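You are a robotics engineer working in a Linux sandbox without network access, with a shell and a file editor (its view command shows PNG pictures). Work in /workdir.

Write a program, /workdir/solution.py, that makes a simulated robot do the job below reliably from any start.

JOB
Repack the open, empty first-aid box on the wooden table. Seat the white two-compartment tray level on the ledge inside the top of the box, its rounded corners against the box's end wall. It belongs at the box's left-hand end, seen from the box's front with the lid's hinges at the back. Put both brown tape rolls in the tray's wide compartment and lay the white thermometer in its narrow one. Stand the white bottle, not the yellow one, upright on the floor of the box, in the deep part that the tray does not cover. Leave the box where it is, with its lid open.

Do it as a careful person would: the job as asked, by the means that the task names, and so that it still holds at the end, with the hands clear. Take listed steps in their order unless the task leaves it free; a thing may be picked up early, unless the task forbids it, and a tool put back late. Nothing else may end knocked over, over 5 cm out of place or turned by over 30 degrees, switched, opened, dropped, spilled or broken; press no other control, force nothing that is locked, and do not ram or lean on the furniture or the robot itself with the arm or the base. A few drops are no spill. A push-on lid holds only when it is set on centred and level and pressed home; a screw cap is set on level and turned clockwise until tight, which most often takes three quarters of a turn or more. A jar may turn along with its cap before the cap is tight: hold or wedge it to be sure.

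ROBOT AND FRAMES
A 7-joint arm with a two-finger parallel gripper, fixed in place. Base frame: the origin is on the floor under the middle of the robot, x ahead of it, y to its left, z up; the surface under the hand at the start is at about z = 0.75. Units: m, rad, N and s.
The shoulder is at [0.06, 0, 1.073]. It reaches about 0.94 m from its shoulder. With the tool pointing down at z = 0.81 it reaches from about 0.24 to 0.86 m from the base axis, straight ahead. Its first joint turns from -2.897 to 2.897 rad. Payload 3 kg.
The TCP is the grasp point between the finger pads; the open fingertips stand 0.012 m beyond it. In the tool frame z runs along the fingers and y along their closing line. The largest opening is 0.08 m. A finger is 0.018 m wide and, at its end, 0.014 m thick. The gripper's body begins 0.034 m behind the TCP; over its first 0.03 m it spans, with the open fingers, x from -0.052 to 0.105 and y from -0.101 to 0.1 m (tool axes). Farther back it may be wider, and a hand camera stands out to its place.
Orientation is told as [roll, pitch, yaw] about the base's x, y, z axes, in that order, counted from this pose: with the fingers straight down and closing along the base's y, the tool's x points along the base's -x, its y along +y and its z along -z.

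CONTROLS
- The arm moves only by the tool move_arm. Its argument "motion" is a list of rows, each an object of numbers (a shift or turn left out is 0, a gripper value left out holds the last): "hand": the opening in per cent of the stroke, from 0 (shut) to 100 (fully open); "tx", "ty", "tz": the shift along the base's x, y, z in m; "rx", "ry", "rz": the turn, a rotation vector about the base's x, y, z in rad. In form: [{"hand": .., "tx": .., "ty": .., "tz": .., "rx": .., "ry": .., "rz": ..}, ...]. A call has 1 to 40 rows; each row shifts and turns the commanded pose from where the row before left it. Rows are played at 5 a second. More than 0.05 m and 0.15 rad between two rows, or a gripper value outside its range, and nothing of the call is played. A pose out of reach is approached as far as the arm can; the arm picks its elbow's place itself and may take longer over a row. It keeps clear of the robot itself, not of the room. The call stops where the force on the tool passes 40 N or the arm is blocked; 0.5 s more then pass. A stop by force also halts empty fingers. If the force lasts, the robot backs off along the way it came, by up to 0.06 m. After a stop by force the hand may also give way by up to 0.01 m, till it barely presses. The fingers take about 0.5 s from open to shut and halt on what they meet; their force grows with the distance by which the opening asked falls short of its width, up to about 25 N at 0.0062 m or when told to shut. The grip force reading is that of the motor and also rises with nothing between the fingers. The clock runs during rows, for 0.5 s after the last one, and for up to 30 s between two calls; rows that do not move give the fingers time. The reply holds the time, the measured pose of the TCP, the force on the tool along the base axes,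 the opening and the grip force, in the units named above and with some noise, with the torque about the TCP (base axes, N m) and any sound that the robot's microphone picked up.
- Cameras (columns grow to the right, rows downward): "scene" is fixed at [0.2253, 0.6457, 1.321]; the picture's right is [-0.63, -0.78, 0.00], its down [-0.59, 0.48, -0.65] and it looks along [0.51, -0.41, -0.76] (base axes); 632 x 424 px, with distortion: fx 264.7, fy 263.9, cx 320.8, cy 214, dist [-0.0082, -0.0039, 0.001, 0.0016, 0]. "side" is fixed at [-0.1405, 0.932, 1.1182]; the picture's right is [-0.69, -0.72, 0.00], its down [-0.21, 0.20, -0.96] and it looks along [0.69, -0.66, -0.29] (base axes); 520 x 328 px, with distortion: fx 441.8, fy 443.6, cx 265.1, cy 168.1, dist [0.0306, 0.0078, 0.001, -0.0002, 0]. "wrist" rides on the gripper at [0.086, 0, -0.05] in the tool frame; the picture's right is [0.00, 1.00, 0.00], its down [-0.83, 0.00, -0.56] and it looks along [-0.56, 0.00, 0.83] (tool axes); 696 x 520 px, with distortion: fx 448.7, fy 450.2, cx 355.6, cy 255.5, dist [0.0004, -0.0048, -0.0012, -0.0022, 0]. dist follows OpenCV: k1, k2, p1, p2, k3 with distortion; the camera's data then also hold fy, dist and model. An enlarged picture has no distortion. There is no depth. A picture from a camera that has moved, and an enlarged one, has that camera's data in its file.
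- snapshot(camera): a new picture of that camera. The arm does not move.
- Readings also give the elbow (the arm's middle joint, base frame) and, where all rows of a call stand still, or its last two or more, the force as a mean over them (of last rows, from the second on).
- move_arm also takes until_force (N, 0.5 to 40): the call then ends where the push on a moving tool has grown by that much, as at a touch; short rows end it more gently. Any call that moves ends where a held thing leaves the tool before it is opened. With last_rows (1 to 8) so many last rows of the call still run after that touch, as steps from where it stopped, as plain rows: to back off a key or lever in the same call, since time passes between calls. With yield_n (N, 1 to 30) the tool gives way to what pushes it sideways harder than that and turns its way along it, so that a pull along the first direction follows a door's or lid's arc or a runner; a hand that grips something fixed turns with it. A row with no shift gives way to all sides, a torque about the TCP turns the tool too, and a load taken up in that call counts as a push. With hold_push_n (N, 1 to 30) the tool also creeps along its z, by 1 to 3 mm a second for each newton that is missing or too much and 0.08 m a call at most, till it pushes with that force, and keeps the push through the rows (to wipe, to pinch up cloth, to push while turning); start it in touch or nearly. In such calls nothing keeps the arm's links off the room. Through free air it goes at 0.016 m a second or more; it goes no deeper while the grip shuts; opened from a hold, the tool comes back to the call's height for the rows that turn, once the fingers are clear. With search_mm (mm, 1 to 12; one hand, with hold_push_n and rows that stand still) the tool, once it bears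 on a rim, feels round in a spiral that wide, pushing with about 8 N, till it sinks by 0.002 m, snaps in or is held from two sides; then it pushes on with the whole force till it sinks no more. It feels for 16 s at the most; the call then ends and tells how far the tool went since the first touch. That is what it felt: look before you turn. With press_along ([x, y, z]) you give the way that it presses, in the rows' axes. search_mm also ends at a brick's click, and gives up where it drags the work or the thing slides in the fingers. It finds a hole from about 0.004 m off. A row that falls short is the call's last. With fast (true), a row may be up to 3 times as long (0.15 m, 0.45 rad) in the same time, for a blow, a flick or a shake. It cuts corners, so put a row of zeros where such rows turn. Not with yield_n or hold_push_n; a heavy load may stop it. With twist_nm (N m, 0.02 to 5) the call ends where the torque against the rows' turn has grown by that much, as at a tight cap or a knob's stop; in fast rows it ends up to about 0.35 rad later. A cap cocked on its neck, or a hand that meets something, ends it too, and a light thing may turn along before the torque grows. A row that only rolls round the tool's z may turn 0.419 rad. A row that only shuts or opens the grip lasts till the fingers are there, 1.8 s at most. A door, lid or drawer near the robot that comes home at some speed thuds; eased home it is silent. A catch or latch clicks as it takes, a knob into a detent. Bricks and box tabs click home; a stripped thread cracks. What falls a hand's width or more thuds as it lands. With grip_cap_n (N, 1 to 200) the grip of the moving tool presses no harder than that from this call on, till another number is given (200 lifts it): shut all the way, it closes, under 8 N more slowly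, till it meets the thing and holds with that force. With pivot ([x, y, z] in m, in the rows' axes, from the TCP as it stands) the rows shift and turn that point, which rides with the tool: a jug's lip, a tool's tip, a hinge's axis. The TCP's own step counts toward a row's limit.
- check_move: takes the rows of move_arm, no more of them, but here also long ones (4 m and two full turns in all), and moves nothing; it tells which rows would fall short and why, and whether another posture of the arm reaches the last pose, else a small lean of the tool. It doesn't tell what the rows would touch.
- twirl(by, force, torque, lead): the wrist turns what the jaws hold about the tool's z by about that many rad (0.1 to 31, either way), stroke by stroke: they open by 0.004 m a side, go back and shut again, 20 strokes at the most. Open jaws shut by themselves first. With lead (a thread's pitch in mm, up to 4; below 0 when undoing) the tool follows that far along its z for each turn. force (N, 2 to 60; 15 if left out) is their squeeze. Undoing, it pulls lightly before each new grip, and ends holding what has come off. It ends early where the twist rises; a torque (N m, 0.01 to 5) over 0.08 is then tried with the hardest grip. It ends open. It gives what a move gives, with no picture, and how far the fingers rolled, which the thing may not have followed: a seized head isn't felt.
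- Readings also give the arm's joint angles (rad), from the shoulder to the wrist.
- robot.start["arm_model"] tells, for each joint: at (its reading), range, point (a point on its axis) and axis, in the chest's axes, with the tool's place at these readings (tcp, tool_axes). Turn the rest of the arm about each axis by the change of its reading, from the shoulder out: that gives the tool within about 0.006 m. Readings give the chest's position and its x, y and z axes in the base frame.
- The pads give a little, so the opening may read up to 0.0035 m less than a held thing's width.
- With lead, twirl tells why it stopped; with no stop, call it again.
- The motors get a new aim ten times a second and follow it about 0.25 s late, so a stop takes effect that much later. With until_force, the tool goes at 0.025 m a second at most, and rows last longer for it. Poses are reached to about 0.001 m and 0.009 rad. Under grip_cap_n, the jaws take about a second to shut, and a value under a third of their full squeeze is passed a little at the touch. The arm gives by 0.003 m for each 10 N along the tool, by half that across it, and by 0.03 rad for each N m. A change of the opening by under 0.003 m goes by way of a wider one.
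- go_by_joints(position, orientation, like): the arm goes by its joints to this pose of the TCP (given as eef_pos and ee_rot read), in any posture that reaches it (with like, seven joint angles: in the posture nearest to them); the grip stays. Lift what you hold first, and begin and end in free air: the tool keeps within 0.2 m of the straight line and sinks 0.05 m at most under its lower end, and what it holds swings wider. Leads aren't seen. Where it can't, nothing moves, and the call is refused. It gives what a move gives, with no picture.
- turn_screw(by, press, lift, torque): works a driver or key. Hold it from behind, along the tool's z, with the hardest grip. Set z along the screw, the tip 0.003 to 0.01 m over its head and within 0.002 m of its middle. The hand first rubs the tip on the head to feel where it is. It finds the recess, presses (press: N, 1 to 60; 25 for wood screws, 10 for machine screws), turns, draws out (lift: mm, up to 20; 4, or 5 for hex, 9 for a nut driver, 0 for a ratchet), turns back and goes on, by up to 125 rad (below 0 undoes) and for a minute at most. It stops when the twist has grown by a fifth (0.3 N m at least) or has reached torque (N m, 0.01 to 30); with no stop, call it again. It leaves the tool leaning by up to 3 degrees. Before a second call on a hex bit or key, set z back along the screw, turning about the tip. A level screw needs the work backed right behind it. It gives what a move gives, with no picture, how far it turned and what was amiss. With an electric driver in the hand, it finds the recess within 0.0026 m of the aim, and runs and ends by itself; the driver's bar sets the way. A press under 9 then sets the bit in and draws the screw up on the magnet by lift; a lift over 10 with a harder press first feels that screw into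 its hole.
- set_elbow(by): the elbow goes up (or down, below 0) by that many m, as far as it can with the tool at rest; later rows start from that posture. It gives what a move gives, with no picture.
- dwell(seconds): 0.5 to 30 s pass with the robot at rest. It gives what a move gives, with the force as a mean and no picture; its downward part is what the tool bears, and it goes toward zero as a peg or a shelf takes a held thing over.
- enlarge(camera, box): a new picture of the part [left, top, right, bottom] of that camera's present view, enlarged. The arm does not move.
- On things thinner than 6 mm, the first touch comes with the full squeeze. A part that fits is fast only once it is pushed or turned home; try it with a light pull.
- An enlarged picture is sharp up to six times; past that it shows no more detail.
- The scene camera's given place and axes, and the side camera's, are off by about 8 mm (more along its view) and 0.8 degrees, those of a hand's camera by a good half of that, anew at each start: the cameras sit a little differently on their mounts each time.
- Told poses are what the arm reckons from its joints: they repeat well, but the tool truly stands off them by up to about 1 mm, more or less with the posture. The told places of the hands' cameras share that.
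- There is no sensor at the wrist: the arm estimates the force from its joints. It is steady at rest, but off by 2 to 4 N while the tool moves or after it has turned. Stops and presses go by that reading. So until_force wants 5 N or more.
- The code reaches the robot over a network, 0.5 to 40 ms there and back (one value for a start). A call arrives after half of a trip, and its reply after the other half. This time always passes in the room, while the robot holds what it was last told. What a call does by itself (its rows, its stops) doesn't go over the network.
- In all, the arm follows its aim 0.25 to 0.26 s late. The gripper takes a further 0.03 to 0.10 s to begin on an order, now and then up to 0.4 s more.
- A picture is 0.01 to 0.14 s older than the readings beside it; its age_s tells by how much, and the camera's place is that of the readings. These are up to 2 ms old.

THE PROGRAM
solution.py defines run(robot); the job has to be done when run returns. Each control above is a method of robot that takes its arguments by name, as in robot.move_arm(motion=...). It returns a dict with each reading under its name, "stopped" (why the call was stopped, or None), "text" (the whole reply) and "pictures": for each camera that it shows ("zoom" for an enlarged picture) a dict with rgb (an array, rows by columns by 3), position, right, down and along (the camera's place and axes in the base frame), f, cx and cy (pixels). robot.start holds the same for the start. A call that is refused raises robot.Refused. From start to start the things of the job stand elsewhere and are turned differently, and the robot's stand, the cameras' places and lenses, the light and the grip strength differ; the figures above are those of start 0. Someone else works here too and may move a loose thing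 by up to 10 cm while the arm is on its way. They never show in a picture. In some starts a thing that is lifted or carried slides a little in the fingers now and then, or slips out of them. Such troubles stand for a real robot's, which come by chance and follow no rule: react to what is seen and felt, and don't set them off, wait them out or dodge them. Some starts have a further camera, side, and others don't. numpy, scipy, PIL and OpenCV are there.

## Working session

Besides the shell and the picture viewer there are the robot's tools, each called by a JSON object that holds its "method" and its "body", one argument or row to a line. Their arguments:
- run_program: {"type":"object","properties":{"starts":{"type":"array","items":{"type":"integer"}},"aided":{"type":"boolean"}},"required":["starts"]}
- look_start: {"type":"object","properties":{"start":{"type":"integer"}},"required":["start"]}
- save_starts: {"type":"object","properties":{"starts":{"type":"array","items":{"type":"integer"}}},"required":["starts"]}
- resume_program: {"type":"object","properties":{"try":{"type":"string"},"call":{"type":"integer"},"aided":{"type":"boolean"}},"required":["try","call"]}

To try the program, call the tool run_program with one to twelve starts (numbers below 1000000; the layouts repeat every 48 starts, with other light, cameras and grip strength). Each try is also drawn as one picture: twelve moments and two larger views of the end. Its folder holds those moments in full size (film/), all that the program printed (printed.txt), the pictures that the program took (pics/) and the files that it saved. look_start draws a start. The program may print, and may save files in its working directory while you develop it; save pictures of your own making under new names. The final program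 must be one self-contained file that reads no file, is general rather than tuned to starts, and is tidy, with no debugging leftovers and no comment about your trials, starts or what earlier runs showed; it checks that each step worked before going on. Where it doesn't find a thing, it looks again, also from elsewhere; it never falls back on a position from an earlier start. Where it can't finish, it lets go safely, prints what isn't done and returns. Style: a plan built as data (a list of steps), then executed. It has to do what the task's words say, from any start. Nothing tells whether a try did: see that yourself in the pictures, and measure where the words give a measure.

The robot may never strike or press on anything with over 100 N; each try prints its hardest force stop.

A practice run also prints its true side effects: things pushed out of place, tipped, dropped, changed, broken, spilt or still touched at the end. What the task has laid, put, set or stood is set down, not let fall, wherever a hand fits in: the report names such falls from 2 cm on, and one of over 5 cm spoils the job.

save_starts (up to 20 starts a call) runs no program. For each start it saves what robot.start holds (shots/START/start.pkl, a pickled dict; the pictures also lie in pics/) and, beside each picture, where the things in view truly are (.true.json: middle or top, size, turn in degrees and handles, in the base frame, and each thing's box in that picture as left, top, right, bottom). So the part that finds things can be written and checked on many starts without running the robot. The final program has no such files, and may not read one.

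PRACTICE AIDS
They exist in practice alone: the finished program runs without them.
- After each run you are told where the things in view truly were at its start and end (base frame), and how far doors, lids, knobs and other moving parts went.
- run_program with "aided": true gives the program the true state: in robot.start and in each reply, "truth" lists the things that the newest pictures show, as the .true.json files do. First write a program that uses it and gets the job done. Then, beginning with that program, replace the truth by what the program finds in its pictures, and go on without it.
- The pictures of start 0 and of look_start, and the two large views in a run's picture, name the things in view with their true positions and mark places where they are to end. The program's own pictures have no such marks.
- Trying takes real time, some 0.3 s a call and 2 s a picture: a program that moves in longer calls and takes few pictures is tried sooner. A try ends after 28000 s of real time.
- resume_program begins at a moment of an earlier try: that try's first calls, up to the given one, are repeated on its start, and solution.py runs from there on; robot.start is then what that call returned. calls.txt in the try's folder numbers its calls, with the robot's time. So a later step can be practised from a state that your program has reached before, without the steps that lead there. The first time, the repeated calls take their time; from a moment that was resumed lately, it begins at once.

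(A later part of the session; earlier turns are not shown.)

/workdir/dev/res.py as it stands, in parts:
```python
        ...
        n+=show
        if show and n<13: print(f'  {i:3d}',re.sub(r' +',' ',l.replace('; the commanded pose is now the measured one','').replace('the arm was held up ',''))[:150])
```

{"method": "run_program", "body": {
  "starts": [38,42,1,15,22,27,50,53,61,64,99,125],
  "aided": true
}}

```text
start 38: the program ran to its end; ended at 321 s after 190 calls; force stops 0; side effects: none; picture: runs/033_start38/film.png
truly, at the start (base frame, m): lift-out tray middle [0.466, 0.303, 0.766], turned 79.0 degrees; first-aid box ledge top [0.777, 0.344, 0.814], turned -89.0 degrees; plaster tape roll middle [0.528, 0.631, 0.762], turned 3.0 degrees; wide tray well top [0.462, 0.283, 0.753], turned 79.0 degrees; plaster tape roll middle [0.428, 0.522, 0.762], turned 173.0 degrees; digital thermometer middle [0.242, 0.573, 0.755], turned 17.0 degrees; narrow tray well top [0.474, 0.342, 0.753], turned 79.0 degrees; alcohol bottle middle [0.301, 0.291, 0.806], turned -20.0 degrees; first-aid box well top [0.779, 0.233, 0.753], turned -89.0 degrees; clear case lid middle [0.559, -0.098, 0.778], turned to -0.0 degrees (shut 0.0, open 95.0); iodine swab sachet middle [0.57, -0.081, 0.758]; clear plastic case middle [0.559, -0.098, 0.761], turned -118.0 degrees; alcohol swab sachet middle [0.546, -0.123, 0.756]; alcohol swab sachet middle [0.575, -0.075, 0.756]; cough syrup carton middle [0.615, -0.134, 0.771], turned -28.0 degrees; paper scrap middle [0.578, 0.017, 0.754], its own corners [[0.557, 0.011, 0.75], [0.589, -0.002, 0.75], [0.593, 0.02, 0.755], [0.568, 0.036, 0.75]], 100% lying open
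truly, at the end (base frame, m): lift-out tray middle [0.778, 0.343, 0.831], turned -90.0 degrees; first-aid box ledge top [0.778, 0.345, 0.814], turned -90.0 degrees; plaster tape roll middle [0.743, 0.365, 0.83], turned -47.0 degrees; wide tray well top [0.778, 0.363, 0.817], turned -90.0 degrees; plaster tape roll middle [0.796, 0.366, 0.83], turned -144.0 degrees; digital thermometer middle [0.775, 0.302, 0.823], turned -180.0 degrees; narrow tray well top [0.779, 0.303, 0.817], turned -90.0 degrees; alcohol bottle middle [0.779, 0.232, 0.809], turned 112.0 degrees; long wrapped bandage middle [0.517, 0.134, 0.762]; torn foil wrapper middle [0.612, 0.081, 0.753], its own corners [[0.592, 0.151, 0.75], [0.531, 0.091, 0.762], [0.636, 0.001, 0.77], [0.684, 0.072, 0.759]], 100% lying open; paper scrap middle [0.578, 0.017, 0.754], its own corners [[0.557, 0.011, 0.75], [0.589, -0.002, 0.75], [0.593, 0.02, 0.755], [0.568, 0.036, 0.75]], 100% lying open; torn paper sleeve middle [0.641, 0.114, 0.754], its own corners [[0.612, 0.138, 0.754], [0.63, 0.082, 0.759], [0.674, 0.092, 0.765], [0.654, 0.148, 0.76]], 100% lying open; bottle cap middle [0.779, 0.232, 0.86], turned 112.0 degrees; clear case lid middle [0.559, -0.098, 0.778], turned to -0.0 degrees (shut 0.0, open 95.0); bottle cap middle [0.76, 0.007, 0.839], turned -58.0 degrees; alcohol swab sachet middle [0.575, -0.075, 0.756]
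truly, parts that move: clear case lid turns from 0 (shut) to 95 (open) degrees: -0 at the start, -0 to -0 on the way, -0 at the end; red latch turns from 0 (shut) to 70 (open) degrees: 70.7 at the start, 70.7 to 70.7 on the way, 70.7 at the end; first-aid box lid turns from 0 (shut) to 90 (open) degrees: 107.7 at the start, 107.7 to 108 on the way, 108 at the end; red carry handle turns from 0 (shut) to 90 (open) degrees: 0.3 at the start, 0.3 to 0.4 on the way, 0.4 at the end; thermometer button slides from 0 (shut) to 1 (open) mm: -0 at the start, -0 to -0 on the way, -0 at the end
The box is packed.

start 42: the program ran to its end; ended at 386 s after 236 calls; force stops 0; side effects: none; picture: runs/033_start42/film.png
truly, at the start (base frame, m): lift-out tray middle [0.271, -0.577, 0.766], turned -93.0 degrees; first-aid box ledge top [0.294, -0.777, 0.814], turned -179.0 degrees; plaster tape roll middle [0.644, -0.508, 0.762], turned 109.0 degrees; wide tray well top [0.272, -0.557, 0.753], turned -93.0 degrees; plaster tape roll middle [0.371, -0.266, 0.762], turned 175.0 degrees; digital thermometer middle [0.553, -0.374, 0.755], turned 95.0 degrees; narrow tray well top [0.269, -0.617, 0.753], turned -93.0 degrees; alcohol bottle middle [0.15, -0.356, 0.806], turned 180.0 degrees; bottle cap middle [0.15, -0.356, 0.857], turned -180.0 degrees; long wrapped bandage middle [0.084, -0.516, 0.762]; paper scrap middle [-0.033, -0.578, 0.754], its own corners [[-0.039, -0.557, 0.75], [-0.052, -0.589, 0.75], [-0.03, -0.593, 0.755], [-0.014, -0.568, 0.75]], 100% lying open; clear case lid middle [-0.148, -0.56, 0.778], turned to -0.0 degrees (shut 0.0, open 95.0); torn foil wrapper middle [0.031, -0.612, 0.753], its own corners [[0.102, -0.592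, 0.75], [0.041, -0.531, 0.762], [-0.049, -0.636, 0.77], [0.022, -0.684, 0.759]], 100% lying open; iodine swab sachet middle [-0.131, -0.57, 0.758]; alcohol swab sachet middle [-0.125, -0.575, 0.756]; torn paper sleeve middle [0.064, -0.641, 0.754], its own corners [[0.088, -0.612, 0.754], [0.032, -0.63, 0.759], [0.042, -0.674, 0.765], [0.098, -0.654, 0.76]], 100% lying open
truly, at the end (base frame, m): lift-out tray middle [0.293, -0.779, 0.831], turned -179.0 degrees; first-aid box ledge top [0.296, -0.778, 0.814], turned 180.0 degrees; plaster tape roll middle [0.313, -0.743, 0.83], turned 34.0 degrees; wide tray well top [0.313, -0.779, 0.817], turned -179.0 degrees; plaster tape roll middle [0.314, -0.79, 0.83], turned -1.0 degrees; digital thermometer middle [0.252, -0.773, 0.823], turned 90.0 degrees; narrow tray well top [0.253, -0.779, 0.817], turned -179.0 degrees; alcohol bottle middle [0.182, -0.776, 0.809], turned -39.0 degrees; long wrapped bandage middle [0.084, -0.516, 0.762]; torn foil wrapper middle [0.031, -0.612, 0.753], its own corners [[0.102, -0.592, 0.75], [0.041, -0.531, 0.762], [-0.049, -0.636, 0.77], [0.022, -0.684, 0.759]], 100% lying open; torn paper sleeve middle [0.064, -0.641, 0.754], its own corners [[0.088, -0.612, 0.754], [0.032, -0.63, 0.759], [0.042, -0.674, 0.765], [0.098, -0.654, 0.76]], 100% lying open; paper scrap middle [-0.033, -0.578, 0.754], its own corners [[-0.039, -0.557, 0.75], [-0.052, -0.589, 0.75], [-0.03, -0.593, 0.755], [-0.014, -0.568, 0.75]], 100% lying open; bottle cap middle [0.182, -0.776, 0.86], turned -39.0 degrees
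truly, parts that move: clear case lid turns from 0 (shut) to 95 (open) degrees: -0 at the start, -0 to -0 on the way, -0 at the end; red latch turns from 0 (shut) to 70 (open) degrees: 70.7 at the start, 70.7 to 70.7 on the way, 70.7 at the end; first-aid box lid turns from 0 (shut) to 90 (open) degrees: 107.7 at the start, 107.7 to 108.1 on the way, 108.1 at the end; red carry handle turns from 0 (shut) to 90 (open) degrees: 0.3 at the start, 0.3 to 0.3 on the way, 0.3 at the end; thermometer button slides from 0 (shut) to 1 (open) mm: -0 at the start, -0 to -0 on the way, -0 at the end
The box is packed.

start 1: the program ran to its end; ended at 314 s after 208 calls; force stops 0; side effects: none; picture: runs/033_start1/film.png
truly, at the start (base frame, m): lift-out tray middle [0.523, 0.245, 0.766], turned -44.0 degrees; first-aid box ledge top [0.777, 0.294, 0.814], turned -89.0 degrees; plaster tape roll middle [0.499, 0.427, 0.762], turned 34.0 degrees; wide tray well top [0.509, 0.259, 0.753], turned -44.0 degrees; plaster tape roll middle [0.36, 0.623, 0.762], turned -75.0 degrees; digital thermometer middle [0.312, 0.412, 0.755], turned -79.0 degrees; narrow tray well top [0.552, 0.217, 0.753], turned -44.0 degrees; alcohol bottle middle [0.231, 0.319, 0.806], turned 126.0 degrees; bottle cap middle [0.231, 0.319, 0.857], turned 126.0 degrees; long wrapped bandage middle [0.516, 0.084, 0.762]; paper scrap middle [0.578, -0.033, 0.754], its own corners [[0.557, -0.039, 0.75], [0.589, -0.052, 0.75], [0.593, -0.03, 0.755], [0.568, -0.014, 0.75]], 100% lying open; torn foil wrapper middle [0.612, 0.031, 0.753], its own corners [[0.592, 0.102, 0.75], [0.531, 0.041, 0.762], [0.636, -0.049, 0.77], [0.684, 0.022, 0.759]], 100% lying open; torn paper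 sleeve middle [0.641, 0.064, 0.754], its own corners [[0.612, 0.088, 0.754], [0.63, 0.032, 0.759], [0.674, 0.042, 0.765], [0.654, 0.098, 0.76]], 100% lying open
truly, at the end (base frame, m): lift-out tray middle [0.776, 0.292, 0.831], turned -90.0 degrees; first-aid box ledge top [0.777, 0.295, 0.814], turned -89.0 degrees; plaster tape roll middle [0.739, 0.314, 0.83], turned -12.0 degrees; wide tray well top [0.776, 0.312, 0.817], turned -90.0 degrees; plaster tape roll middle [0.793, 0.314, 0.83], turned -42.0 degrees; digital thermometer middle [0.772, 0.251, 0.824], turned -179.0 degrees; narrow tray well top [0.776, 0.252, 0.817], turned -90.0 degrees; alcohol bottle middle [0.777, 0.182, 0.809], turned 82.0 degrees; long wrapped bandage middle [0.516, 0.084, 0.762]; torn foil wrapper middle [0.612, 0.031, 0.753], its own corners [[0.592, 0.102, 0.75], [0.531, 0.041, 0.762], [0.636, -0.049, 0.77], [0.684, 0.022, 0.759]], 100% lying open; torn paper sleeve middle [0.641, 0.064, 0.754], its own corners [[0.612, 0.088, 0.754], [0.63, 0.032, 0.759], [0.674, 0.042, 0.765], [0.654, 0.098, 0.76]], 100% lying open; paper scrap middle [0.578, -0.033, 0.754], its own corners [[0.557, -0.039, 0.75], [0.589, -0.052, 0.75], [0.593, -0.03, 0.755], [0.568, -0.014, 0.75]], 100% lying open; bottle cap middle [0.777, 0.182, 0.86], turned 82.0 degrees; bottle cap middle [0.76, -0.043, 0.839], turned -58.0 degrees; clear case lid middle [0.56, -0.148, 0.778], turned to -0.0 degrees (shut 0.0, open 95.0); short wrapped bandage middle [0.671, -0.055, 0.763]
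truly, parts that move: thermometer button slides from 0 (shut) to 1 (open) mm: -0 at the start, -0 to -0 on the way, -0 at the end; clear case lid turns from 0 (shut) to 95 (open) degrees: -0 at the start, -0 to -0 on the way, -0 at the end; red latch turns from 0 (shut) to 70 (open) degrees: 70.7 at the start, 70.7 to 70.7 on the way, 70.7 at the end; first-aid box lid turns from 0 (shut) to 90 (open) degrees: 107.7 at the start, 107.7 to 108.1 on the way, 108.1 at the end; red carry handle turns from 0 (shut) to 90 (open) degrees: 0.3 at the start, 0.3 to 0.4 on the way, 0.4 at the end
The box is packed.

start 15: the program ran to its end; ended at 354 s after 234 calls; force stops 0; side effects: none; picture: runs/033_start15/film.png
truly, at the start (base frame, m): lift-out tray middle [0.48, 0.205, 0.766], turned -75.0 degrees; first-aid box ledge top [0.777, 0.244, 0.814], turned -89.0 degrees; plaster tape roll middle [0.577, 0.447, 0.762], turned 155.0 degrees; wide tray well top [0.475, 0.224, 0.753], turned -75.0 degrees; plaster tape roll middle [0.261, 0.336, 0.762], turned 19.0 degrees; digital thermometer middle [0.426, 0.466, 0.755], turned 159.0 degrees; narrow tray well top [0.49, 0.166, 0.753], turned -75.0 degrees; alcohol bottle middle [0.25, 0.205, 0.806], turned -77.0 degrees; bottle cap middle [0.25, 0.205, 0.857], turned -77.0 degrees; long wrapped bandage middle [0.516, 0.034, 0.762]; torn foil wrapper middle [0.612, -0.019, 0.753], its own corners [[0.592, 0.052, 0.75], [0.531, -0.009, 0.762], [0.636, -0.099, 0.77], [0.684, -0.028, 0.759]], 100% lying open
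truly, at the end (base frame, m): lift-out tray middle [0.776, 0.243, 0.831], turned -89.0 degrees; first-aid box ledge top [0.776, 0.245, 0.814], turned -89.0 degrees; plaster tape roll middle [0.739, 0.264, 0.83], turned 114.0 degrees; wide tray well top [0.776, 0.263, 0.817], turned -89.0 degrees; plaster tape roll middle [0.793, 0.265, 0.83], turned 128.0 degrees; digital thermometer middle [0.773, 0.202, 0.823], turned -180.0 degrees; narrow tray well top [0.777, 0.203, 0.817], turned -89.0 degrees; alcohol bottle middle [0.777, 0.133, 0.809], turned 10.0 degrees; long wrapped bandage middle [0.516, 0.034, 0.762]; bottle cap middle [0.777, 0.133, 0.86], turned 10.0 degrees; torn foil wrapper middle [0.612, -0.019, 0.753], its own corners [[0.592, 0.052, 0.75], [0.531, -0.009, 0.762], [0.636, -0.099, 0.77], [0.684, -0.028, 0.759]], 100% lying open; torn paper sleeve middle [0.641, 0.014, 0.754], its own corners [[0.612, 0.038, 0.754], [0.63, -0.018, 0.759], [0.674, -0.008, 0.765], [0.654, 0.048, 0.76]], 100% lying open; paper scrap middle [0.578, -0.083, 0.754], its own corners [[0.557, -0.089, 0.75], [0.589, -0.102, 0.75], [0.593, -0.08, 0.755], [0.568, -0.064, 0.75]], 100% lying open; bottle cap middle [0.76, -0.093, 0.839], turned -58.0 degrees; paper scrap middle [0.737, 0.054, 0.753], its own corners [[0.738, 0.077, 0.751], [0.717, 0.049, 0.751], [0.735, 0.032, 0.753], [0.754, 0.059, 0.75]], 100% lying open; first-aid box middle [0.779, 0.189, 0.802], turned -89.0 degrees
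truly, parts that move: clear case lid turns from 0 (shut) to 95 (open) degrees: -0 at the start, -0 to -0 on the way, -0 at the end; red latch turns from 0 (shut) to 70 (open) degrees: 70.7 at the start, 70.7 to 70.7 on the way, 70.7 at the end; first-aid box lid turns from 0 (shut) to 90 (open) degrees: 107.7 at the start, 107.7 to 108.3 on the way, 108.3 at the end; red carry handle turns from 0 (shut) to 90 (open) degrees: 0.3 at the start, 0.3 to 0.4 on the way, 0.4 at the end; thermometer button slides from 0 (shut) to 1 (open) mm: -0 at the start, -0 to -0 on the way, -0 at the end
The box is packed.

start 22: the program ran to its end; ended at 424 s after 260 calls; force stops 0; side effects: none; picture: runs/033_start22/film.png
truly, at the start (base frame, m): lift-out tray middle [0.585, 0.213, 0.766], turned -21.0 degrees; first-aid box ledge top [0.777, 0.244, 0.814], turned -89.0 degrees; plaster tape roll middle [0.516, 0.546, 0.762], turned -37.0 degrees; wide tray well top [0.566, 0.22, 0.753], turned -21.0 degrees; plaster tape roll middle [0.408, 0.543, 0.762], turned 3.0 degrees; digital thermometer middle [0.274, 0.351, 0.755], turned 125.0 degrees; narrow tray well top [0.622, 0.199, 0.753], turned -21.0 degrees; alcohol bottle middle [0.312, 0.464, 0.806], turned 43.0 degrees; bottle cap middle [0.312, 0.464, 0.857], turned 43.0 degrees; long gauze roll middle [0.668, 0.39, 0.763]; short gauze roll middle [0.702, 0.343, 0.764]
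truly, at the end (base frame, m): lift-out tray middle [0.777, 0.243, 0.831], turned -89.0 degrees; first-aid box ledge top [0.777, 0.245, 0.814], turned -89.0 degrees; plaster tape roll middle [0.795, 0.265, 0.83], turned -62.0 degrees; wide tray well top [0.777, 0.263, 0.817], turned -89.0 degrees; plaster tape roll middle [0.74, 0.265, 0.83], turned -28.0 degrees; digital thermometer middle [0.593, 0.176, 0.755], turned -80.0 degrees; narrow tray well top [0.778, 0.203, 0.817], turned -89.0 degrees; alcohol bottle middle [0.778, 0.132, 0.809], turned -14.0 degrees; long wrapped bandage middle [0.516, 0.034, 0.762]; thermometer button middle [0.584, 0.229, 0.762], slid to -0.0 (shut 0.0, open 0.001); bottle cap middle [0.778, 0.132, 0.86], turned -14.0 degrees; torn foil wrapper middle [0.612, -0.019, 0.753], its own corners [[0.592, 0.052, 0.75], [0.531, -0.009, 0.762], [0.636, -0.099, 0.77], [0.684, -0.028, 0.759]], 100% lying open; torn paper sleeve middle [0.641, 0.014, 0.754], its own corners [[0.612, 0.038, 0.754], [0.63, -0.018, 0.759], [0.674, -0.008, 0.765], [0.654, 0.048, 0.76]], 100% lying open; paper scrap middle [0.578, -0.083, 0.754], its own corners [[0.557, -0.089, 0.75], [0.589, -0.102, 0.75], [0.593, -0.08, 0.755], [0.568, -0.064, 0.75]], 100% lying open; first-aid box middle [0.78, 0.189, 0.802], turned -89.0 degrees; paper scrap middle [0.737, 0.054, 0.753], its own corners [[0.738, 0.077, 0.751], [0.717, 0.049, 0.751], [0.735, 0.032, 0.753], [0.754, 0.059, 0.75]], 100% lying open
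truly, parts that move: thermometer button slides from 0 (shut) to 1 (open) mm: -0 at the start, -0 to -0 on the way, -0 at the end; clear case lid turns from 0 (shut) to 95 (open) degrees: -0 at the start, -0 to -0 on the way, -0 at the end; red latch turns from 0 (shut) to 70 (open) degrees: 70.7 at the start, 70.7 to 70.7 on the way, 70.7 at the end; first-aid box lid turns from 0 (shut) to 90 (open) degrees: 107.7 at the start, 107.7 to 107.8 on the way, 107.8 at the end; red carry handle turns from 0 (shut) to 90 (open) degrees: 0.3 at the start, 0.3 to 0.4 on the way, 0.4 at the end
Not done: lay the thermometer in the narrow compartment.

start 27: the program ran to its end; ended at 318 s after 188 calls; force stops 0; side effects: none; picture: runs/033_start27/film.png
truly, at the start (base frame, m): lift-out tray middle [0.246, -0.515, 0.766], turned 59.0 degrees; first-aid box ledge top [0.294, -0.777, 0.814], turned -179.0 degrees; plaster tape roll middle [0.382, -0.526, 0.762], turned -116.0 degrees; wide tray well top [0.235, -0.532, 0.753], turned 59.0 degrees; plaster tape roll middle [0.418, -0.272, 0.762], turned 174.0 degrees; digital thermometer middle [0.637, -0.408, 0.755], turned 68.0 degrees; narrow tray well top [0.267, -0.481, 0.753], turned 59.0 degrees; alcohol bottle middle [0.257, -0.259, 0.806], turned -84.0 degrees; first-aid box well top [0.183, -0.779, 0.753], turned -179.0 degrees; long wrapped bandage middle [0.084, -0.517, 0.762]; torn foil wrapper middle [0.031, -0.612, 0.753], its own corners [[0.101, -0.592, 0.75], [0.041, -0.531, 0.762], [-0.049, -0.636, 0.77], [0.022, -0.684, 0.759]], 100% lying open; torn paper sleeve middle [0.064, -0.641, 0.754], its own corners [[0.088, -0.612, 0.754], [0.032, -0.63, 0.759], [0.042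, -0.674, 0.765], [0.097, -0.654, 0.76]], 100% lying open; paper scrap middle [-0.033, -0.578, 0.754], its own corners [[-0.039, -0.557, 0.75], [-0.052, -0.589, 0.75], [-0.03, -0.593, 0.755], [-0.014, -0.568, 0.75]], 100% lying open; bottle cap middle [-0.043, -0.76, 0.839], turned -148.0 degrees; short wrapped bandage middle [-0.055, -0.671, 0.763]; bottle cap middle [0.257, -0.259, 0.857], turned -84.0 degrees
truly, at the end (base frame, m): lift-out tray middle [0.292, -0.775, 0.831], turned 180.0 degrees; first-aid box ledge top [0.294, -0.776, 0.814], turned -180.0 degrees; plaster tape roll middle [0.312, -0.794, 0.83], turned 119.0 degrees; wide tray well top [0.312, -0.775, 0.817], turned 180.0 degrees; plaster tape roll middle [0.314, -0.74, 0.83], turned -96.0 degrees; digital thermometer middle [0.252, -0.775, 0.823], turned 91.0 degrees; narrow tray well top [0.252, -0.775, 0.817], turned 180.0 degrees; alcohol bottle middle [0.183, -0.779, 0.809], turned 34.0 degrees; long wrapped bandage middle [0.084, -0.517, 0.762]; torn foil wrapper middle [0.031, -0.612, 0.753], its own corners [[0.101, -0.592, 0.75], [0.041, -0.531, 0.762], [-0.049, -0.636, 0.77], [0.022, -0.684, 0.759]], 100% lying open; torn paper sleeve middle [0.064, -0.641, 0.754], its own corners [[0.088, -0.612, 0.754], [0.032, -0.63, 0.759], [0.042, -0.674, 0.765], [0.097, -0.654, 0.76]], 100% lying open; paper scrap middle [-0.033, -0.578, 0.754], its own corners [[-0.039, -0.557, 0.75], [-0.052, -0.589, 0.75], [-0.03, -0.593, 0.755], [-0.014, -0.568, 0.75]], 100% lying open; bottle cap middle [0.183, -0.779, 0.86], turned 34.0 degrees
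truly, parts that move: red latch turns from 0 (shut) to 70 (open) degrees: 70.7 at the start, 70.7 to 70.7 on the way, 70.7 at the end; first-aid box lid turns from 0 (shut) to 90 (open) degrees: 107.7 at the start, 107.7 to 108.6 on the way, 108.6 at the end; red carry handle turns from 0 (shut) to 90 (open) degrees: 0.3 at the start, 0.3 to 0.4 on the way, 0.4 at the end; thermometer button slides from 0 (shut) to 1 (open) mm: -0 at the start, -0 to -0 on the way, -0 at the end
The box is packed.

start 50: the program ran to its end; ended at 401 s after 248 calls; force stops 0; side effects: none; picture: runs/033_start50/film.png
truly, at the start (base frame, m): lift-out tray middle [0.574, 0.249, 0.766], turned 58.0 degrees; first-aid box ledge top [0.777, 0.294, 0.814], turned -89.0 degrees; plaster tape roll middle [0.531, 0.438, 0.762], turned -147.0 degrees; wide tray well top [0.563, 0.232, 0.753], turned 58.0 degrees; plaster tape roll middle [0.301, 0.602, 0.762], turned -2.0 degrees; digital thermometer middle [0.385, 0.531, 0.755], turned 99.0 degrees; narrow tray well top [0.595, 0.283, 0.753], turned 58.0 degrees; alcohol bottle middle [0.307, 0.484, 0.806], turned 114.0 degrees; bottle cap middle [0.307, 0.484, 0.857], turned 114.0 degrees
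truly, at the end (base frame, m): lift-out tray middle [0.777, 0.293, 0.831], turned -89.0 degrees; first-aid box ledge top [0.777, 0.295, 0.814], turned -90.0 degrees; plaster tape roll middle [0.741, 0.314, 0.83], turned 176.0 degrees; wide tray well top [0.777, 0.313, 0.817], turned -89.0 degrees; plaster tape roll middle [0.795, 0.315, 0.83], turned 165.0 degrees; digital thermometer middle [0.777, 0.253, 0.823], turned -179.0 degrees; narrow tray well top [0.778, 0.253, 0.817], turned -89.0 degrees; alcohol bottle middle [0.78, 0.182, 0.809], turned 143.0 degrees; long wrapped bandage middle [0.517, 0.084, 0.762]; torn foil wrapper middle [0.612, 0.031, 0.753], its own corners [[0.592, 0.101, 0.75], [0.531, 0.041, 0.762], [0.636, -0.049, 0.77], [0.684, 0.022, 0.759]], 100% lying open; torn paper sleeve middle [0.641, 0.064, 0.754], its own corners [[0.612, 0.088, 0.754], [0.63, 0.032, 0.759], [0.674, 0.042, 0.765], [0.654, 0.098, 0.76]], 100% lying open; paper scrap middle [0.578, -0.033, 0.754], its own corners [[0.557, -0.039, 0.75], [0.589, -0.052, 0.75], [0.593, -0.03, 0.755], [0.568, -0.014, 0.75]], 100% lying open; bottle cap middle [0.78, 0.182, 0.86], turned 143.0 degrees; bottle cap middle [0.76, -0.043, 0.839], turned -58.0 degrees; clear case lid middle [0.559, -0.148, 0.778], turned to -0.0 degrees (shut 0.0, open 95.0); short wrapped bandage middle [0.671, -0.055, 0.763]
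truly, parts that move: clear case lid turns from 0 (shut) to 95 (open) degrees: -0 at the start, -0 to -0 on the way, -0 at the end; red latch turns from 0 (shut) to 70 (open) degrees: 70.7 at the start, 70.7 to 70.7 on the way, 70.7 at the end; first-aid box lid turns from 0 (shut) to 90 (open) degrees: 107.7 at the start, 107.7 to 108 on the way, 108 at the end; red carry handle turns from 0 (shut) to 90 (open) degrees: 0.3 at the start, 0.3 to 0.4 on the way, 0.4 at the end; thermometer button slides from 0 (shut) to 1 (open) mm: -0 at the start, -0 to -0 on the way, -0 at the end
The box is packed.

start 53: the program ran to its end; ended at 276 s after 168 calls; force stops 0; side effects: none; picture: runs/033_start53/film.png
truly, at the start (base frame, m): lift-out tray middle [0.515, 0.394, 0.766], turned -172.0 degrees; first-aid box ledge top [0.777, 0.294, 0.814], turned -89.0 degrees; plaster tape roll middle [0.472, 0.626, 0.762], turned 17.0 degrees; wide tray well top [0.535, 0.397, 0.753], turned -172.0 degrees; plaster tape roll middle [0.444, 0.169, 0.762], turned 16.0 degrees; digital thermometer middle [0.341, 0.362, 0.755], turned -118.0 degrees; narrow tray well top [0.475, 0.388, 0.753], turned -172.0 degrees; alcohol bottle middle [0.251, 0.4, 0.806], turned -43.0 degrees; long wrapped bandage middle [0.517, 0.084, 0.762]; bottle cap middle [0.251, 0.4, 0.857], turned -43.0 degrees; torn paper sleeve middle [0.641, 0.064, 0.754], its own corners [[0.612, 0.088, 0.754], [0.63, 0.032, 0.759], [0.674, 0.042, 0.765], [0.654, 0.098, 0.76]], 100% lying open; torn foil wrapper middle [0.612, 0.031, 0.753], its own corners [[0.592, 0.101, 0.75], [0.531, 0.041, 0.762], [0.636, -0.049, 0.77], [0.684, 0.022, 0.759]], 100% lying open; first-aid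 box middle [0.78, 0.239, 0.802], turned -89.0 degrees; paper scrap middle [0.578, -0.033, 0.754], its own corners [[0.557, -0.039, 0.75], [0.589, -0.052, 0.75], [0.593, -0.03, 0.755], [0.568, -0.014, 0.75]], 100% lying open
truly, at the end (base frame, m): lift-out tray middle [0.775, 0.292, 0.831], turned -90.0 degrees; first-aid box ledge top [0.776, 0.295, 0.814], turned -90.0 degrees; plaster tape roll middle [0.739, 0.314, 0.83], turned -23.0 degrees; wide tray well top [0.775, 0.312, 0.817], turned -90.0 degrees; plaster tape roll middle [0.794, 0.313, 0.83], turned 147.0 degrees; digital thermometer middle [0.774, 0.253, 0.823], turned -179.0 degrees; narrow tray well top [0.775, 0.252, 0.817], turned -90.0 degrees; alcohol bottle middle [0.778, 0.181, 0.809], turned -6.0 degrees; long wrapped bandage middle [0.517, 0.084, 0.762]; torn foil wrapper middle [0.612, 0.031, 0.753], its own corners [[0.592, 0.101, 0.75], [0.531, 0.041, 0.762], [0.636, -0.049, 0.77], [0.684, 0.022, 0.759]], 100% lying open; torn paper sleeve middle [0.641, 0.064, 0.754], its own corners [[0.612, 0.088, 0.754], [0.63, 0.032, 0.759], [0.674, 0.042, 0.765], [0.654, 0.098, 0.76]], 100% lying open; paper scrap middle [0.578, -0.033, 0.754], its own corners [[0.557, -0.039, 0.75], [0.589, -0.052, 0.75], [0.593, -0.03, 0.755], [0.568, -0.014, 0.75]], 100% lying open; bottle cap middle [0.778, 0.181, 0.86], turned -6.0 degrees; bottle cap middle [0.76, -0.043, 0.839], turned -58.0 degrees; clear case lid middle [0.559, -0.148, 0.778], turned to -0.0 degrees (shut 0.0, open 95.0); short wrapped bandage middle [0.671, -0.055, 0.763]
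truly, parts that move: thermometer button slides from 0 (shut) to 1 (open) mm: -0 at the start, -0 to -0 on the way, -0 at the end; clear case lid turns from 0 (shut) to 95 (open) degrees: -0 at the start, -0 to -0 on the way, -0 at the end; red latch turns from 0 (shut) to 70 (open) degrees: 70.7 at the start, 70.7 to 70.7 on the way, 70.7 at the end; first-aid box lid turns from 0 (shut) to 90 (open) degrees: 107.7 at the start, 107.7 to 108.8 on the way, 108.8 at the end; red carry handle turns from 0 (shut) to 90 (open) degrees: 0.3 at the start, 0.3 to 0.4 on the way, 0.4 at the end
The box is packed.

start 61: the program ran to its end; ended at 495 s after 293 calls; force stops 0; side effects: none; picture: runs/033_start61/film.png
truly, at the start (base frame, m): lift-out tray middle [0.57, 0.359, 0.766], turned -160.0 degrees; first-aid box ledge top [0.695, 0.546, 0.814], turned -44.0 degrees; plaster tape roll middle [0.185, 0.584, 0.762], turned -74.0 degrees; wide tray well top [0.589, 0.366, 0.753], turned -160.0 degrees; plaster tape roll middle [0.385, 0.354, 0.762], turned -1.0 degrees; digital thermometer middle [0.161, 0.476, 0.755], turned 102.0 degrees; narrow tray well top [0.532, 0.346, 0.753], turned -160.0 degrees; alcohol bottle middle [0.434, 0.048, 0.806], turned -107.0 degrees; first-aid box well top [0.774, 0.468, 0.753], turned -44.0 degrees; bottle cap middle [0.434, 0.048, 0.857], turned -107.0 degrees; long wrapped bandage middle [0.659, 0.213, 0.762]
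truly, at the end (base frame, m): lift-out tray middle [0.694, 0.546, 0.831], turned -46.0 degrees; first-aid box ledge top [0.693, 0.547, 0.814], turned -45.0 degrees; plaster tape roll middle [0.649, 0.533, 0.83], turned 159.0 degrees; wide tray well top [0.68, 0.56, 0.817], turned -46.0 degrees; plaster tape roll middle [0.693, 0.574, 0.83], turned 128.0 degrees; digital thermometer middle [0.718, 0.512, 0.823], turned -135.0 degrees; narrow tray well top [0.722, 0.517, 0.817], turned -46.0 degrees; alcohol bottle middle [0.774, 0.466, 0.809], turned 53.0 degrees; long wrapped bandage middle [0.659, 0.213, 0.762]
truly, parts that move: thermometer button slides from 0 (shut) to 1 (open) mm: -0 at the start, -0 to -0 on the way, -0 at the end; red latch turns from 0 (shut) to 70 (open) degrees: 70.7 at the start, 70.7 to 70.7 on the way, 70.7 at the end; first-aid box lid turns from 0 (shut) to 90 (open) degrees: 107.7 at the start, 107.7 to 108.6 on the way, 108.6 at the end; red carry handle turns from 0 (shut) to 90 (open) degrees: 0.3 at the start, 0.3 to 0.3 on the way, 0.3 at the end; clear case lid turns from 0 (shut) to 95 (open) degrees: -0 at the start, -0 to -0 on the way, -0 at the end
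The box is packed.

start 64: the program ran to its end; ended at 397 s after 248 calls; force stops 0; side effects: none; picture: runs/033_start64/film.png
truly, at the start (base frame, m): lift-out tray middle [0.5, 0.421, 0.766], turned -87.0 degrees; first-aid box ledge top [0.624, 0.616, 0.814], turned -44.0 degrees; plaster tape roll middle [0.387, 0.582, 0.762], turned 40.0 degrees; wide tray well top [0.499, 0.441, 0.753], turned -87.0 degrees; plaster tape roll middle [0.073, 0.372, 0.762], turned 129.0 degrees; digital thermometer middle [0.149, 0.608, 0.755], turned 144.0 degrees; narrow tray well top [0.502, 0.381, 0.753], turned -87.0 degrees; alcohol bottle middle [0.45, 0.118, 0.806], turned 177.0 degrees; first-aid box well top [0.704, 0.539, 0.753], turned -44.0 degrees; bottle cap middle [0.45, 0.118, 0.857], turned 177.0 degrees; long wrapped bandage middle [0.588, 0.284, 0.762]
truly, at the end (base frame, m): lift-out tray middle [0.625, 0.616, 0.831], turned -44.0 degrees; first-aid box ledge top [0.624, 0.618, 0.814], turned -45.0 degrees; plaster tape roll middle [0.616, 0.637, 0.83], turned -145.0 degrees; wide tray well top [0.611, 0.63, 0.817], turned -44.0 degrees; plaster tape roll middle [0.583, 0.602, 0.83], turned -59.0 degrees; digital thermometer middle [0.652, 0.585, 0.824], turned -134.0 degrees; narrow tray well top [0.654, 0.589, 0.817], turned -44.0 degrees; alcohol bottle middle [0.706, 0.54, 0.809], turned 14.0 degrees; long wrapped bandage middle [0.588, 0.284, 0.762]
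truly, parts that move: red latch turns from 0 (shut) to 70 (open) degrees: 70.7 at the start, 70.7 to 70.7 on the way, 70.7 at the end; first-aid box lid turns from 0 (shut) to 90 (open) degrees: 107.7 at the start, 107.7 to 108 on the way, 108 at the end; red carry handle turns from 0 (shut) to 90 (open) degrees: 0.3 at the start, 0.3 to 0.4 on the way, 0.4 at the end; thermometer button slides from 0 (shut) to 1 (open) mm: -0 at the start, -0 to -0 on the way, -0 at the end; clear case lid turns from 0 (shut) to 95 (open) degrees: -0 at the start, -0 to -0 on the way, -0 at the end
The box is packed.

start 99: the program ran to its end; ended at 310 s after 192 calls; force stops 0; side effects: none; picture: runs/033_start99/film.png
truly, at the start (base frame, m): lift-out tray middle [0.569, 0.208, 0.766], turned 81.0 degrees; first-aid box ledge top [0.777, 0.244, 0.814], turned -89.0 degrees; plaster tape roll middle [0.607, 0.485, 0.762], turned -46.0 degrees; wide tray well top [0.566, 0.188, 0.753], turned 81.0 degrees; plaster tape roll middle [0.326, 0.406, 0.762], turned 68.0 degrees; digital thermometer middle [0.341, 0.505, 0.755], turned -176.0 degrees; narrow tray well top [0.575, 0.247, 0.753], turned 81.0 degrees; alcohol bottle middle [0.415, 0.431, 0.806], turned -28.0 degrees; bottle cap middle [0.415, 0.431, 0.857], turned -28.0 degrees; thermometer button middle [0.394, 0.508, 0.762], slid to -0.0 (shut 0.0, open 0.001); long wrapped bandage middle [0.517, 0.034, 0.762]; long gauze roll middle [0.669, 0.39, 0.763]; short gauze roll middle [0.702, 0.342, 0.764]
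truly, at the end (base frame, m): lift-out tray middle [0.777, 0.243, 0.831], turned -89.0 degrees; first-aid box ledge top [0.777, 0.244, 0.814], turned -89.0 degrees; plaster tape roll middle [0.74, 0.264, 0.83], turned -93.0 degrees; wide tray well top [0.776, 0.263, 0.817], turned -89.0 degrees; plaster tape roll middle [0.795, 0.265, 0.83], turned 85.0 degrees; digital thermometer middle [0.772, 0.202, 0.823], turned -179.0 degrees; narrow tray well top [0.778, 0.203, 0.817], turned -89.0 degrees; alcohol bottle middle [0.777, 0.13, 0.809], turned 111.0 degrees; long wrapped bandage middle [0.517, 0.034, 0.762]; bottle cap middle [0.777, 0.13, 0.86], turned 111.0 degrees; torn foil wrapper middle [0.612, -0.019, 0.753], its own corners [[0.592, 0.051, 0.75], [0.531, -0.009, 0.762], [0.636, -0.099, 0.77], [0.684, -0.028, 0.759]], 100% lying open; torn paper sleeve middle [0.641, 0.014, 0.754], its own corners [[0.612, 0.038, 0.754], [0.63, -0.018, 0.759], [0.674, -0.008, 0.765], [0.654, 0.048, 0.76]], 100% lying open; paper scrap middle [0.578, -0.083, 0.754], its own corners [[0.557, -0.089, 0.75], [0.589, -0.102, 0.75], [0.593, -0.08, 0.755], [0.568, -0.064, 0.75]], 100% lying open; bottle cap middle [0.76, -0.093, 0.839], turned -58.0 degrees; paper scrap middle [0.737, 0.054, 0.753], its own corners [[0.738, 0.077, 0.751], [0.717, 0.049, 0.751], [0.735, 0.032, 0.753], [0.754, 0.059, 0.75]], 100% lying open; first-aid box middle [0.779, 0.189, 0.802], turned -89.0 degrees
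truly, parts that move: thermometer button slides from 0 (shut) to 1 (open) mm: -0 at the start, -0 to -0 on the way, -0 at the end; clear case lid turns from 0 (shut) to 95 (open) degrees: -0 at the start, -0 to -0 on the way, -0 at the end; red latch turns from 0 (shut) to 70 (open) degrees: 70.7 at the start, 70.7 to 70.7 on the way, 70.7 at the end; first-aid box lid turns from 0 (shut) to 90 (open) degrees: 107.7 at the start, 107.7 to 108 on the way, 108 at the end; red carry handle turns from 0 (shut) to 90 (open) degrees: 0.3 at the start, 0.3 to 0.3 on the way, 0.3 at the end
The box is packed.

start 125: the program ran to its end; ended at 625 s after 415 calls; force stops 0; side effects: none; picture: runs/033_start125/film.png
truly, at the start (base frame, m): lift-out tray middle [0.513, 0.203, 0.766], turned 4.0 degrees; first-aid box ledge top [0.777, 0.244, 0.814], turned -89.0 degrees; plaster tape roll middle [0.55, 0.384, 0.762], turned 165.0 degrees; wide tray well top [0.493, 0.202, 0.753], turned 4.0 degrees; plaster tape roll middle [0.264, 0.353, 0.762], turned -16.0 degrees; digital thermometer middle [0.462, 0.612, 0.755], turned -21.0 degrees; narrow tray well top [0.553, 0.206, 0.753], turned 4.0 degrees; alcohol bottle middle [0.38, 0.314, 0.806], turned -99.0 degrees; bottle cap middle [0.38, 0.314, 0.857], turned -99.0 degrees; long wrapped bandage middle [0.516, 0.034, 0.762]; torn foil wrapper middle [0.612, -0.019, 0.753], its own corners [[0.592, 0.052, 0.75], [0.531, -0.009, 0.762], [0.636, -0.099, 0.77], [0.684, -0.028, 0.759]], 100% lying open; paper scrap middle [0.578, -0.083, 0.754], its own corners [[0.557, -0.089, 0.75], [0.589, -0.102, 0.75], [0.593, -0.08, 0.755], [0.568, -0.064, 0.75]], 100% lying open; torn paper sleeve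 middle [0.641, 0.014, 0.754], its own corners [[0.612, 0.038, 0.754], [0.63, -0.018, 0.759], [0.674, -0.008, 0.765], [0.654, 0.048, 0.76]], 100% lying open
truly, at the end (base frame, m): lift-out tray middle [0.809, 0.25, 0.831], turned -89.0 degrees; first-aid box ledge top [0.809, 0.251, 0.814], turned -90.0 degrees; plaster tape roll middle [0.828, 0.273, 0.83], turned 136.0 degrees; wide tray well top [0.809, 0.27, 0.817], turned -89.0 degrees; plaster tape roll middle [0.773, 0.271, 0.83], turned -91.0 degrees; digital thermometer middle [0.563, 0.223, 0.756], turned 63.0 degrees; narrow tray well top [0.81, 0.21, 0.817], turned -89.0 degrees; alcohol bottle middle [0.797, 0.138, 0.809], turned 99.0 degrees; long wrapped bandage middle [0.516, 0.034, 0.762]; torn foil wrapper middle [0.612, -0.019, 0.753], its own corners [[0.592, 0.052, 0.75], [0.531, -0.009, 0.762], [0.636, -0.099, 0.77], [0.684, -0.028, 0.759]], 100% lying open; torn paper sleeve middle [0.641, 0.014, 0.754], its own corners [[0.612, 0.038, 0.754], [0.63, -0.018, 0.759], [0.674, -0.008, 0.765], [0.654, 0.048, 0.76]], 100% lying open; bottle cap middle [0.797, 0.138, 0.86], turned 99.0 degrees; paper scrap middle [0.578, -0.083, 0.754], its own corners [[0.557, -0.089, 0.75], [0.589, -0.102, 0.75], [0.593, -0.08, 0.755], [0.568, -0.064, 0.75]], 100% lying open; paper scrap middle [0.737, 0.054, 0.753], its own corners [[0.738, 0.077, 0.751], [0.717, 0.049, 0.751], [0.735, 0.032, 0.753], [0.754, 0.059, 0.75]], 100% lying open; bottle cap middle [0.76, -0.093, 0.839], turned -58.0 degrees; short wrapped bandage middle [0.671, -0.105, 0.763]
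truly, parts that move: clear case lid turns from 0 (shut) to 95 (open) degrees: -0 at the start, -0 to -0 on the way, -0 at the end; red latch turns from 0 (shut) to 70 (open) degrees: 70.7 at the start, 70.7 to 70.8 on the way, 70.8 at the end; first-aid box lid turns from 0 (shut) to 90 (open) degrees: 107.7 at the start, 94.7 to 109.4 on the way, 94.7 at the end; red carry handle turns from 0 (shut) to 90 (open) degrees: 0.3 at the start, 0.3 to 0.4 on the way, 0.4 at the end; thermometer button slides from 0 (shut) to 1 (open) mm: -0 at the start, -0 to -0 on the way, -0 at the end
Not done: lay the thermometer in the narrow compartment.
```

```bash
cd /workdir && grep -n "" runs/033_start22/notes.txt | awk -F: '$1>60' | sed 's/  */ /g; s/; the commanded pose is now the measured one//' | cut -c1-170 | grep -v "sight box\|seat off\|sight first\|sight second\|sight tray" | head -90
```

```text
63: 98 172s p22 best_move roll: grip [ 0. 0. 23.] z [ 0. 0. -1.] goal [79.5 26.5 81.7]
64: 98 172s p22 approach first roll
65: 98 172s p22 best_move roll: grip [ 0. 0. 23.] z [ 0. 0. -1.] goal [79.5 26.5 81.7]
67: 101 179s p23 best_move roll: grip [ 0. 0. 23.] z [ 0. 0. -1.] goal [79.5 26.5 81.7]
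68: 101 179s p23 take roll
69: 105 182s p24 unmoved? match 0.90/0.59 shift 0.4 n 145 err [0.4 0.6 0.5] tilt 0/0
70: 107 186s p24 feel_down : left 0.1 w 53.6
71: 109 187s p25 unmoved? match 0.79/0.49 shift 0.7 n 139 err [0.4 0.6 0.5] tilt 0/0
72: 110 188s p25 way_out : [0. 0. 0.]
73: 111 189s p25 set_down roll
74: 115 198s p25 feel_down : left 2.6 w 34.7
75: 115 198s p25 let_go roll
76: 117 201s p25 look_into_box 
81: 120 206s p26 best_move roll: grip [ 0. 0. 23.] z [ 0. 0. -1.] goal [74.1 26.4 81.7]
82: 120 206s p26 approach second roll
83: 120 206s p26 best_move roll: grip [ 0. 0. 23.] z [ 0. 0. -1.] goal [74.1 26.4 81.7]
85: 123 212s p27 best_move roll: grip [ 0. 0. 23.] z [ 0. 0. -1.] goal [74.1 26.4 81.7]
86: 123 212s p27 take roll
87: 126 215s p28 unmoved? match 0.82/0.57 shift 0.2 n 145 err [ 0.7 -0. 0.5] tilt 0/0
88: 128 219s p28 feel_down : left -0.4 w 53.8
89: 130 220s p29 unmoved? match 0.71/0.48 shift 0.8 n 135 err [ 0.7 -0. 0.5] tilt 0/0
90: 131 221s p29 way_out : [0. 0. 0.]
91: 132 222s p29 set_down roll
92: [call 136 t=230.9] stopped=stopped in row 10: the force on the tool changed by as much as was asked; the commanded pose now lies on the row's line, as far along as th
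93: 136 231s p29 feel_down : left 2.2 w 33.9
94: 136 231s p29 let_go roll
95: 138 234s p29 look_into_box 
101: 141 238s p30 best_move thermometer: grip [-40. 0. 15.1] z [ 0.3 -0. -1. ] goal [78.4 20.3 83.6]
102: 141 238s p30 approach thermometer
103: 141 238s p30 best_move thermometer: grip [-40. 0. 15.1] z [ 0.3 -0. -1. ] goal [78.4 20.3 83.6]
104: 144 244s p31 sight thermometer thermometer: True match 0.96 n 2 err [ 0.6 -0.3 0.5] yaw -0.6 tilt 0/0
105: 144 244s p31 best_move thermometer: grip [-40. 0. 15.1] z [ 0.3 -0. -1. ] goal [78.4 20.3 83.6]
106: 144 244s p31 take thermometer
107: 150 249s p32 unmoved? match 0.98/0.58 shift 0.2 n 189 err [ 0.6 -0.3 0.5] yaw -0.6 tilt 0/0
108: 152 253s p32 feel_down : left -0.6 w 35.8
109: 154 254s p33 unmoved? match 0.92/0.48 shift 2.0 n 204 err [ 0.6 -0.3 0.5] yaw -0.6 tilt 0/0
110: 155 255s p33 way_out : [0. 0. 0.]
111: 155 255s p33 way_inward thermometer: [90. 0. 0.]
112: 156 257s p33 set_down thermometer
113: 159 267s p34 put_back thermometer
114: [call 161 t=282.8] stopped=stopped in row 20: the force on the tool changed by as much as was asked; the commanded pose now lies on the row's line, as far along as t
115: 161 283s p34 let_go thermometer
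116:Setback: the thermometer has shifted in the fingers.
117: 163 286s p34 search thermometer
118: 166 291s p35 sight thermometer thermometer: True match 0.91 n 1 err [ 0.3 -1.2 0.5] yaw -0.4 tilt 0/0
119: 166 291s p35 look_into_box 
125: 169 297s p36 best_move thermometer: grip [-40. 0. 15.1] z [ 0.3 -0. -1. ] goal [78.4 20.3 83.6]
126: 169 297s p36 approach thermometer
127: 169 297s p36 best_move thermometer: grip [-40. 0. 15.1] z [ 0.3 -0. -1. ] goal [78.4 20.3 83.6]
128: 172 303s p37 sight thermometer thermometer: True match 0.98 n 2 err [ 0.1 -0.3 0.5] yaw -0.5 tilt 0/0
129: 172 303s p37 best_move thermometer: grip [-40. 0. 15.1] z [ 0.3 -0. -1. ] goal [78.4 20.3 83.6]
130: 172 303s p37 take thermometer
131: 176 306s p38 unmoved? match 0.98/0.59 shift 0.3 n 192 err [ 0.1 -0.3 0.5] yaw -0.5 tilt 0/0
132: 178 310s p38 feel_down : left -0.7 w 36.1
133: 180 310s p39 unmoved? match 0.89/0.49 shift 1.6 n 205 err [ 0.1 -0.3 0.5] yaw -0.5 tilt 0/0
134: 181 312s p39 way_out : [0. 0. 0.]
135: 181 312s p39 way_inward thermometer: [90. 0. 0.]
136: 182 314s p39 set_down thermometer
137: [call 183 t=321.2] stopped=stopped in row 33: the held thing left the tool force=[-3.4, 9.1, -1.5] []
138: 183 321s p39 put_back thermometer
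139: 183 321s p39 let_go thermometer
140:Setback: the arm was held up (stopped in row 33: the held thing left the tool).
141: 185 324s p39 search thermometer
142: 188 330s p40 sight thermometer thermometer: True match 0.90 n 1 err [-0.3 1.8 0.5] yaw -0.3 tilt 0/0
143: 188 330s p40 look_into_box 
149: 191 334s p41 best_move thermometer: None
150: 191 334s p41 best_move thermometer: None
151: 191 334s p41 make_room thermometer
152: 191 334s p41 best_move thermometer: None
153: 191 334s p41 best_move thermometer: None
154:Setback: no grip on the thermometer.
155: 191 334s p41 search thermometer
156: 194 339s p42 sight thermometer thermometer: True match 0.91 n 1 err [-0.3 1.9 0.5] yaw -0.3 tilt 0/0
157: 194 339s p42 best_move thermometer: None
158: 194 339s p42 make_room thermometer
159: 194 339s p42 best_move thermometer: None
160: 194 339s p42 best_move thermometer: None
161:Setback: no grip on the thermometer.
162: 194 339s p42 search thermometer
163: 197 342s p43 sight thermometer thermometer: True match 0.91 n 1 err [-0.3 1.8 0.5] yaw -0.3 tilt 0/0
164: 197 342s p43 best_move thermometer: None
165: 197 342s p43 make_room thermometer
166: 197 342s p43 best_move thermometer: None
167: 197 342s p43 best_move thermometer: None
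168:Setback: no grip on the thermometer.
169: 197 342s p43 search thermometer
170: 200 345s p44 sight thermometer thermometer: True match 0.91 n 1 err [-0.3 1.8 0.5] yaw -0.3 tilt 0/0
171: 200 345s p44 best_move thermometer: None
172: 200 345s p44 make_room thermometer
173: 200 345s p44 best_move thermometer: None
```

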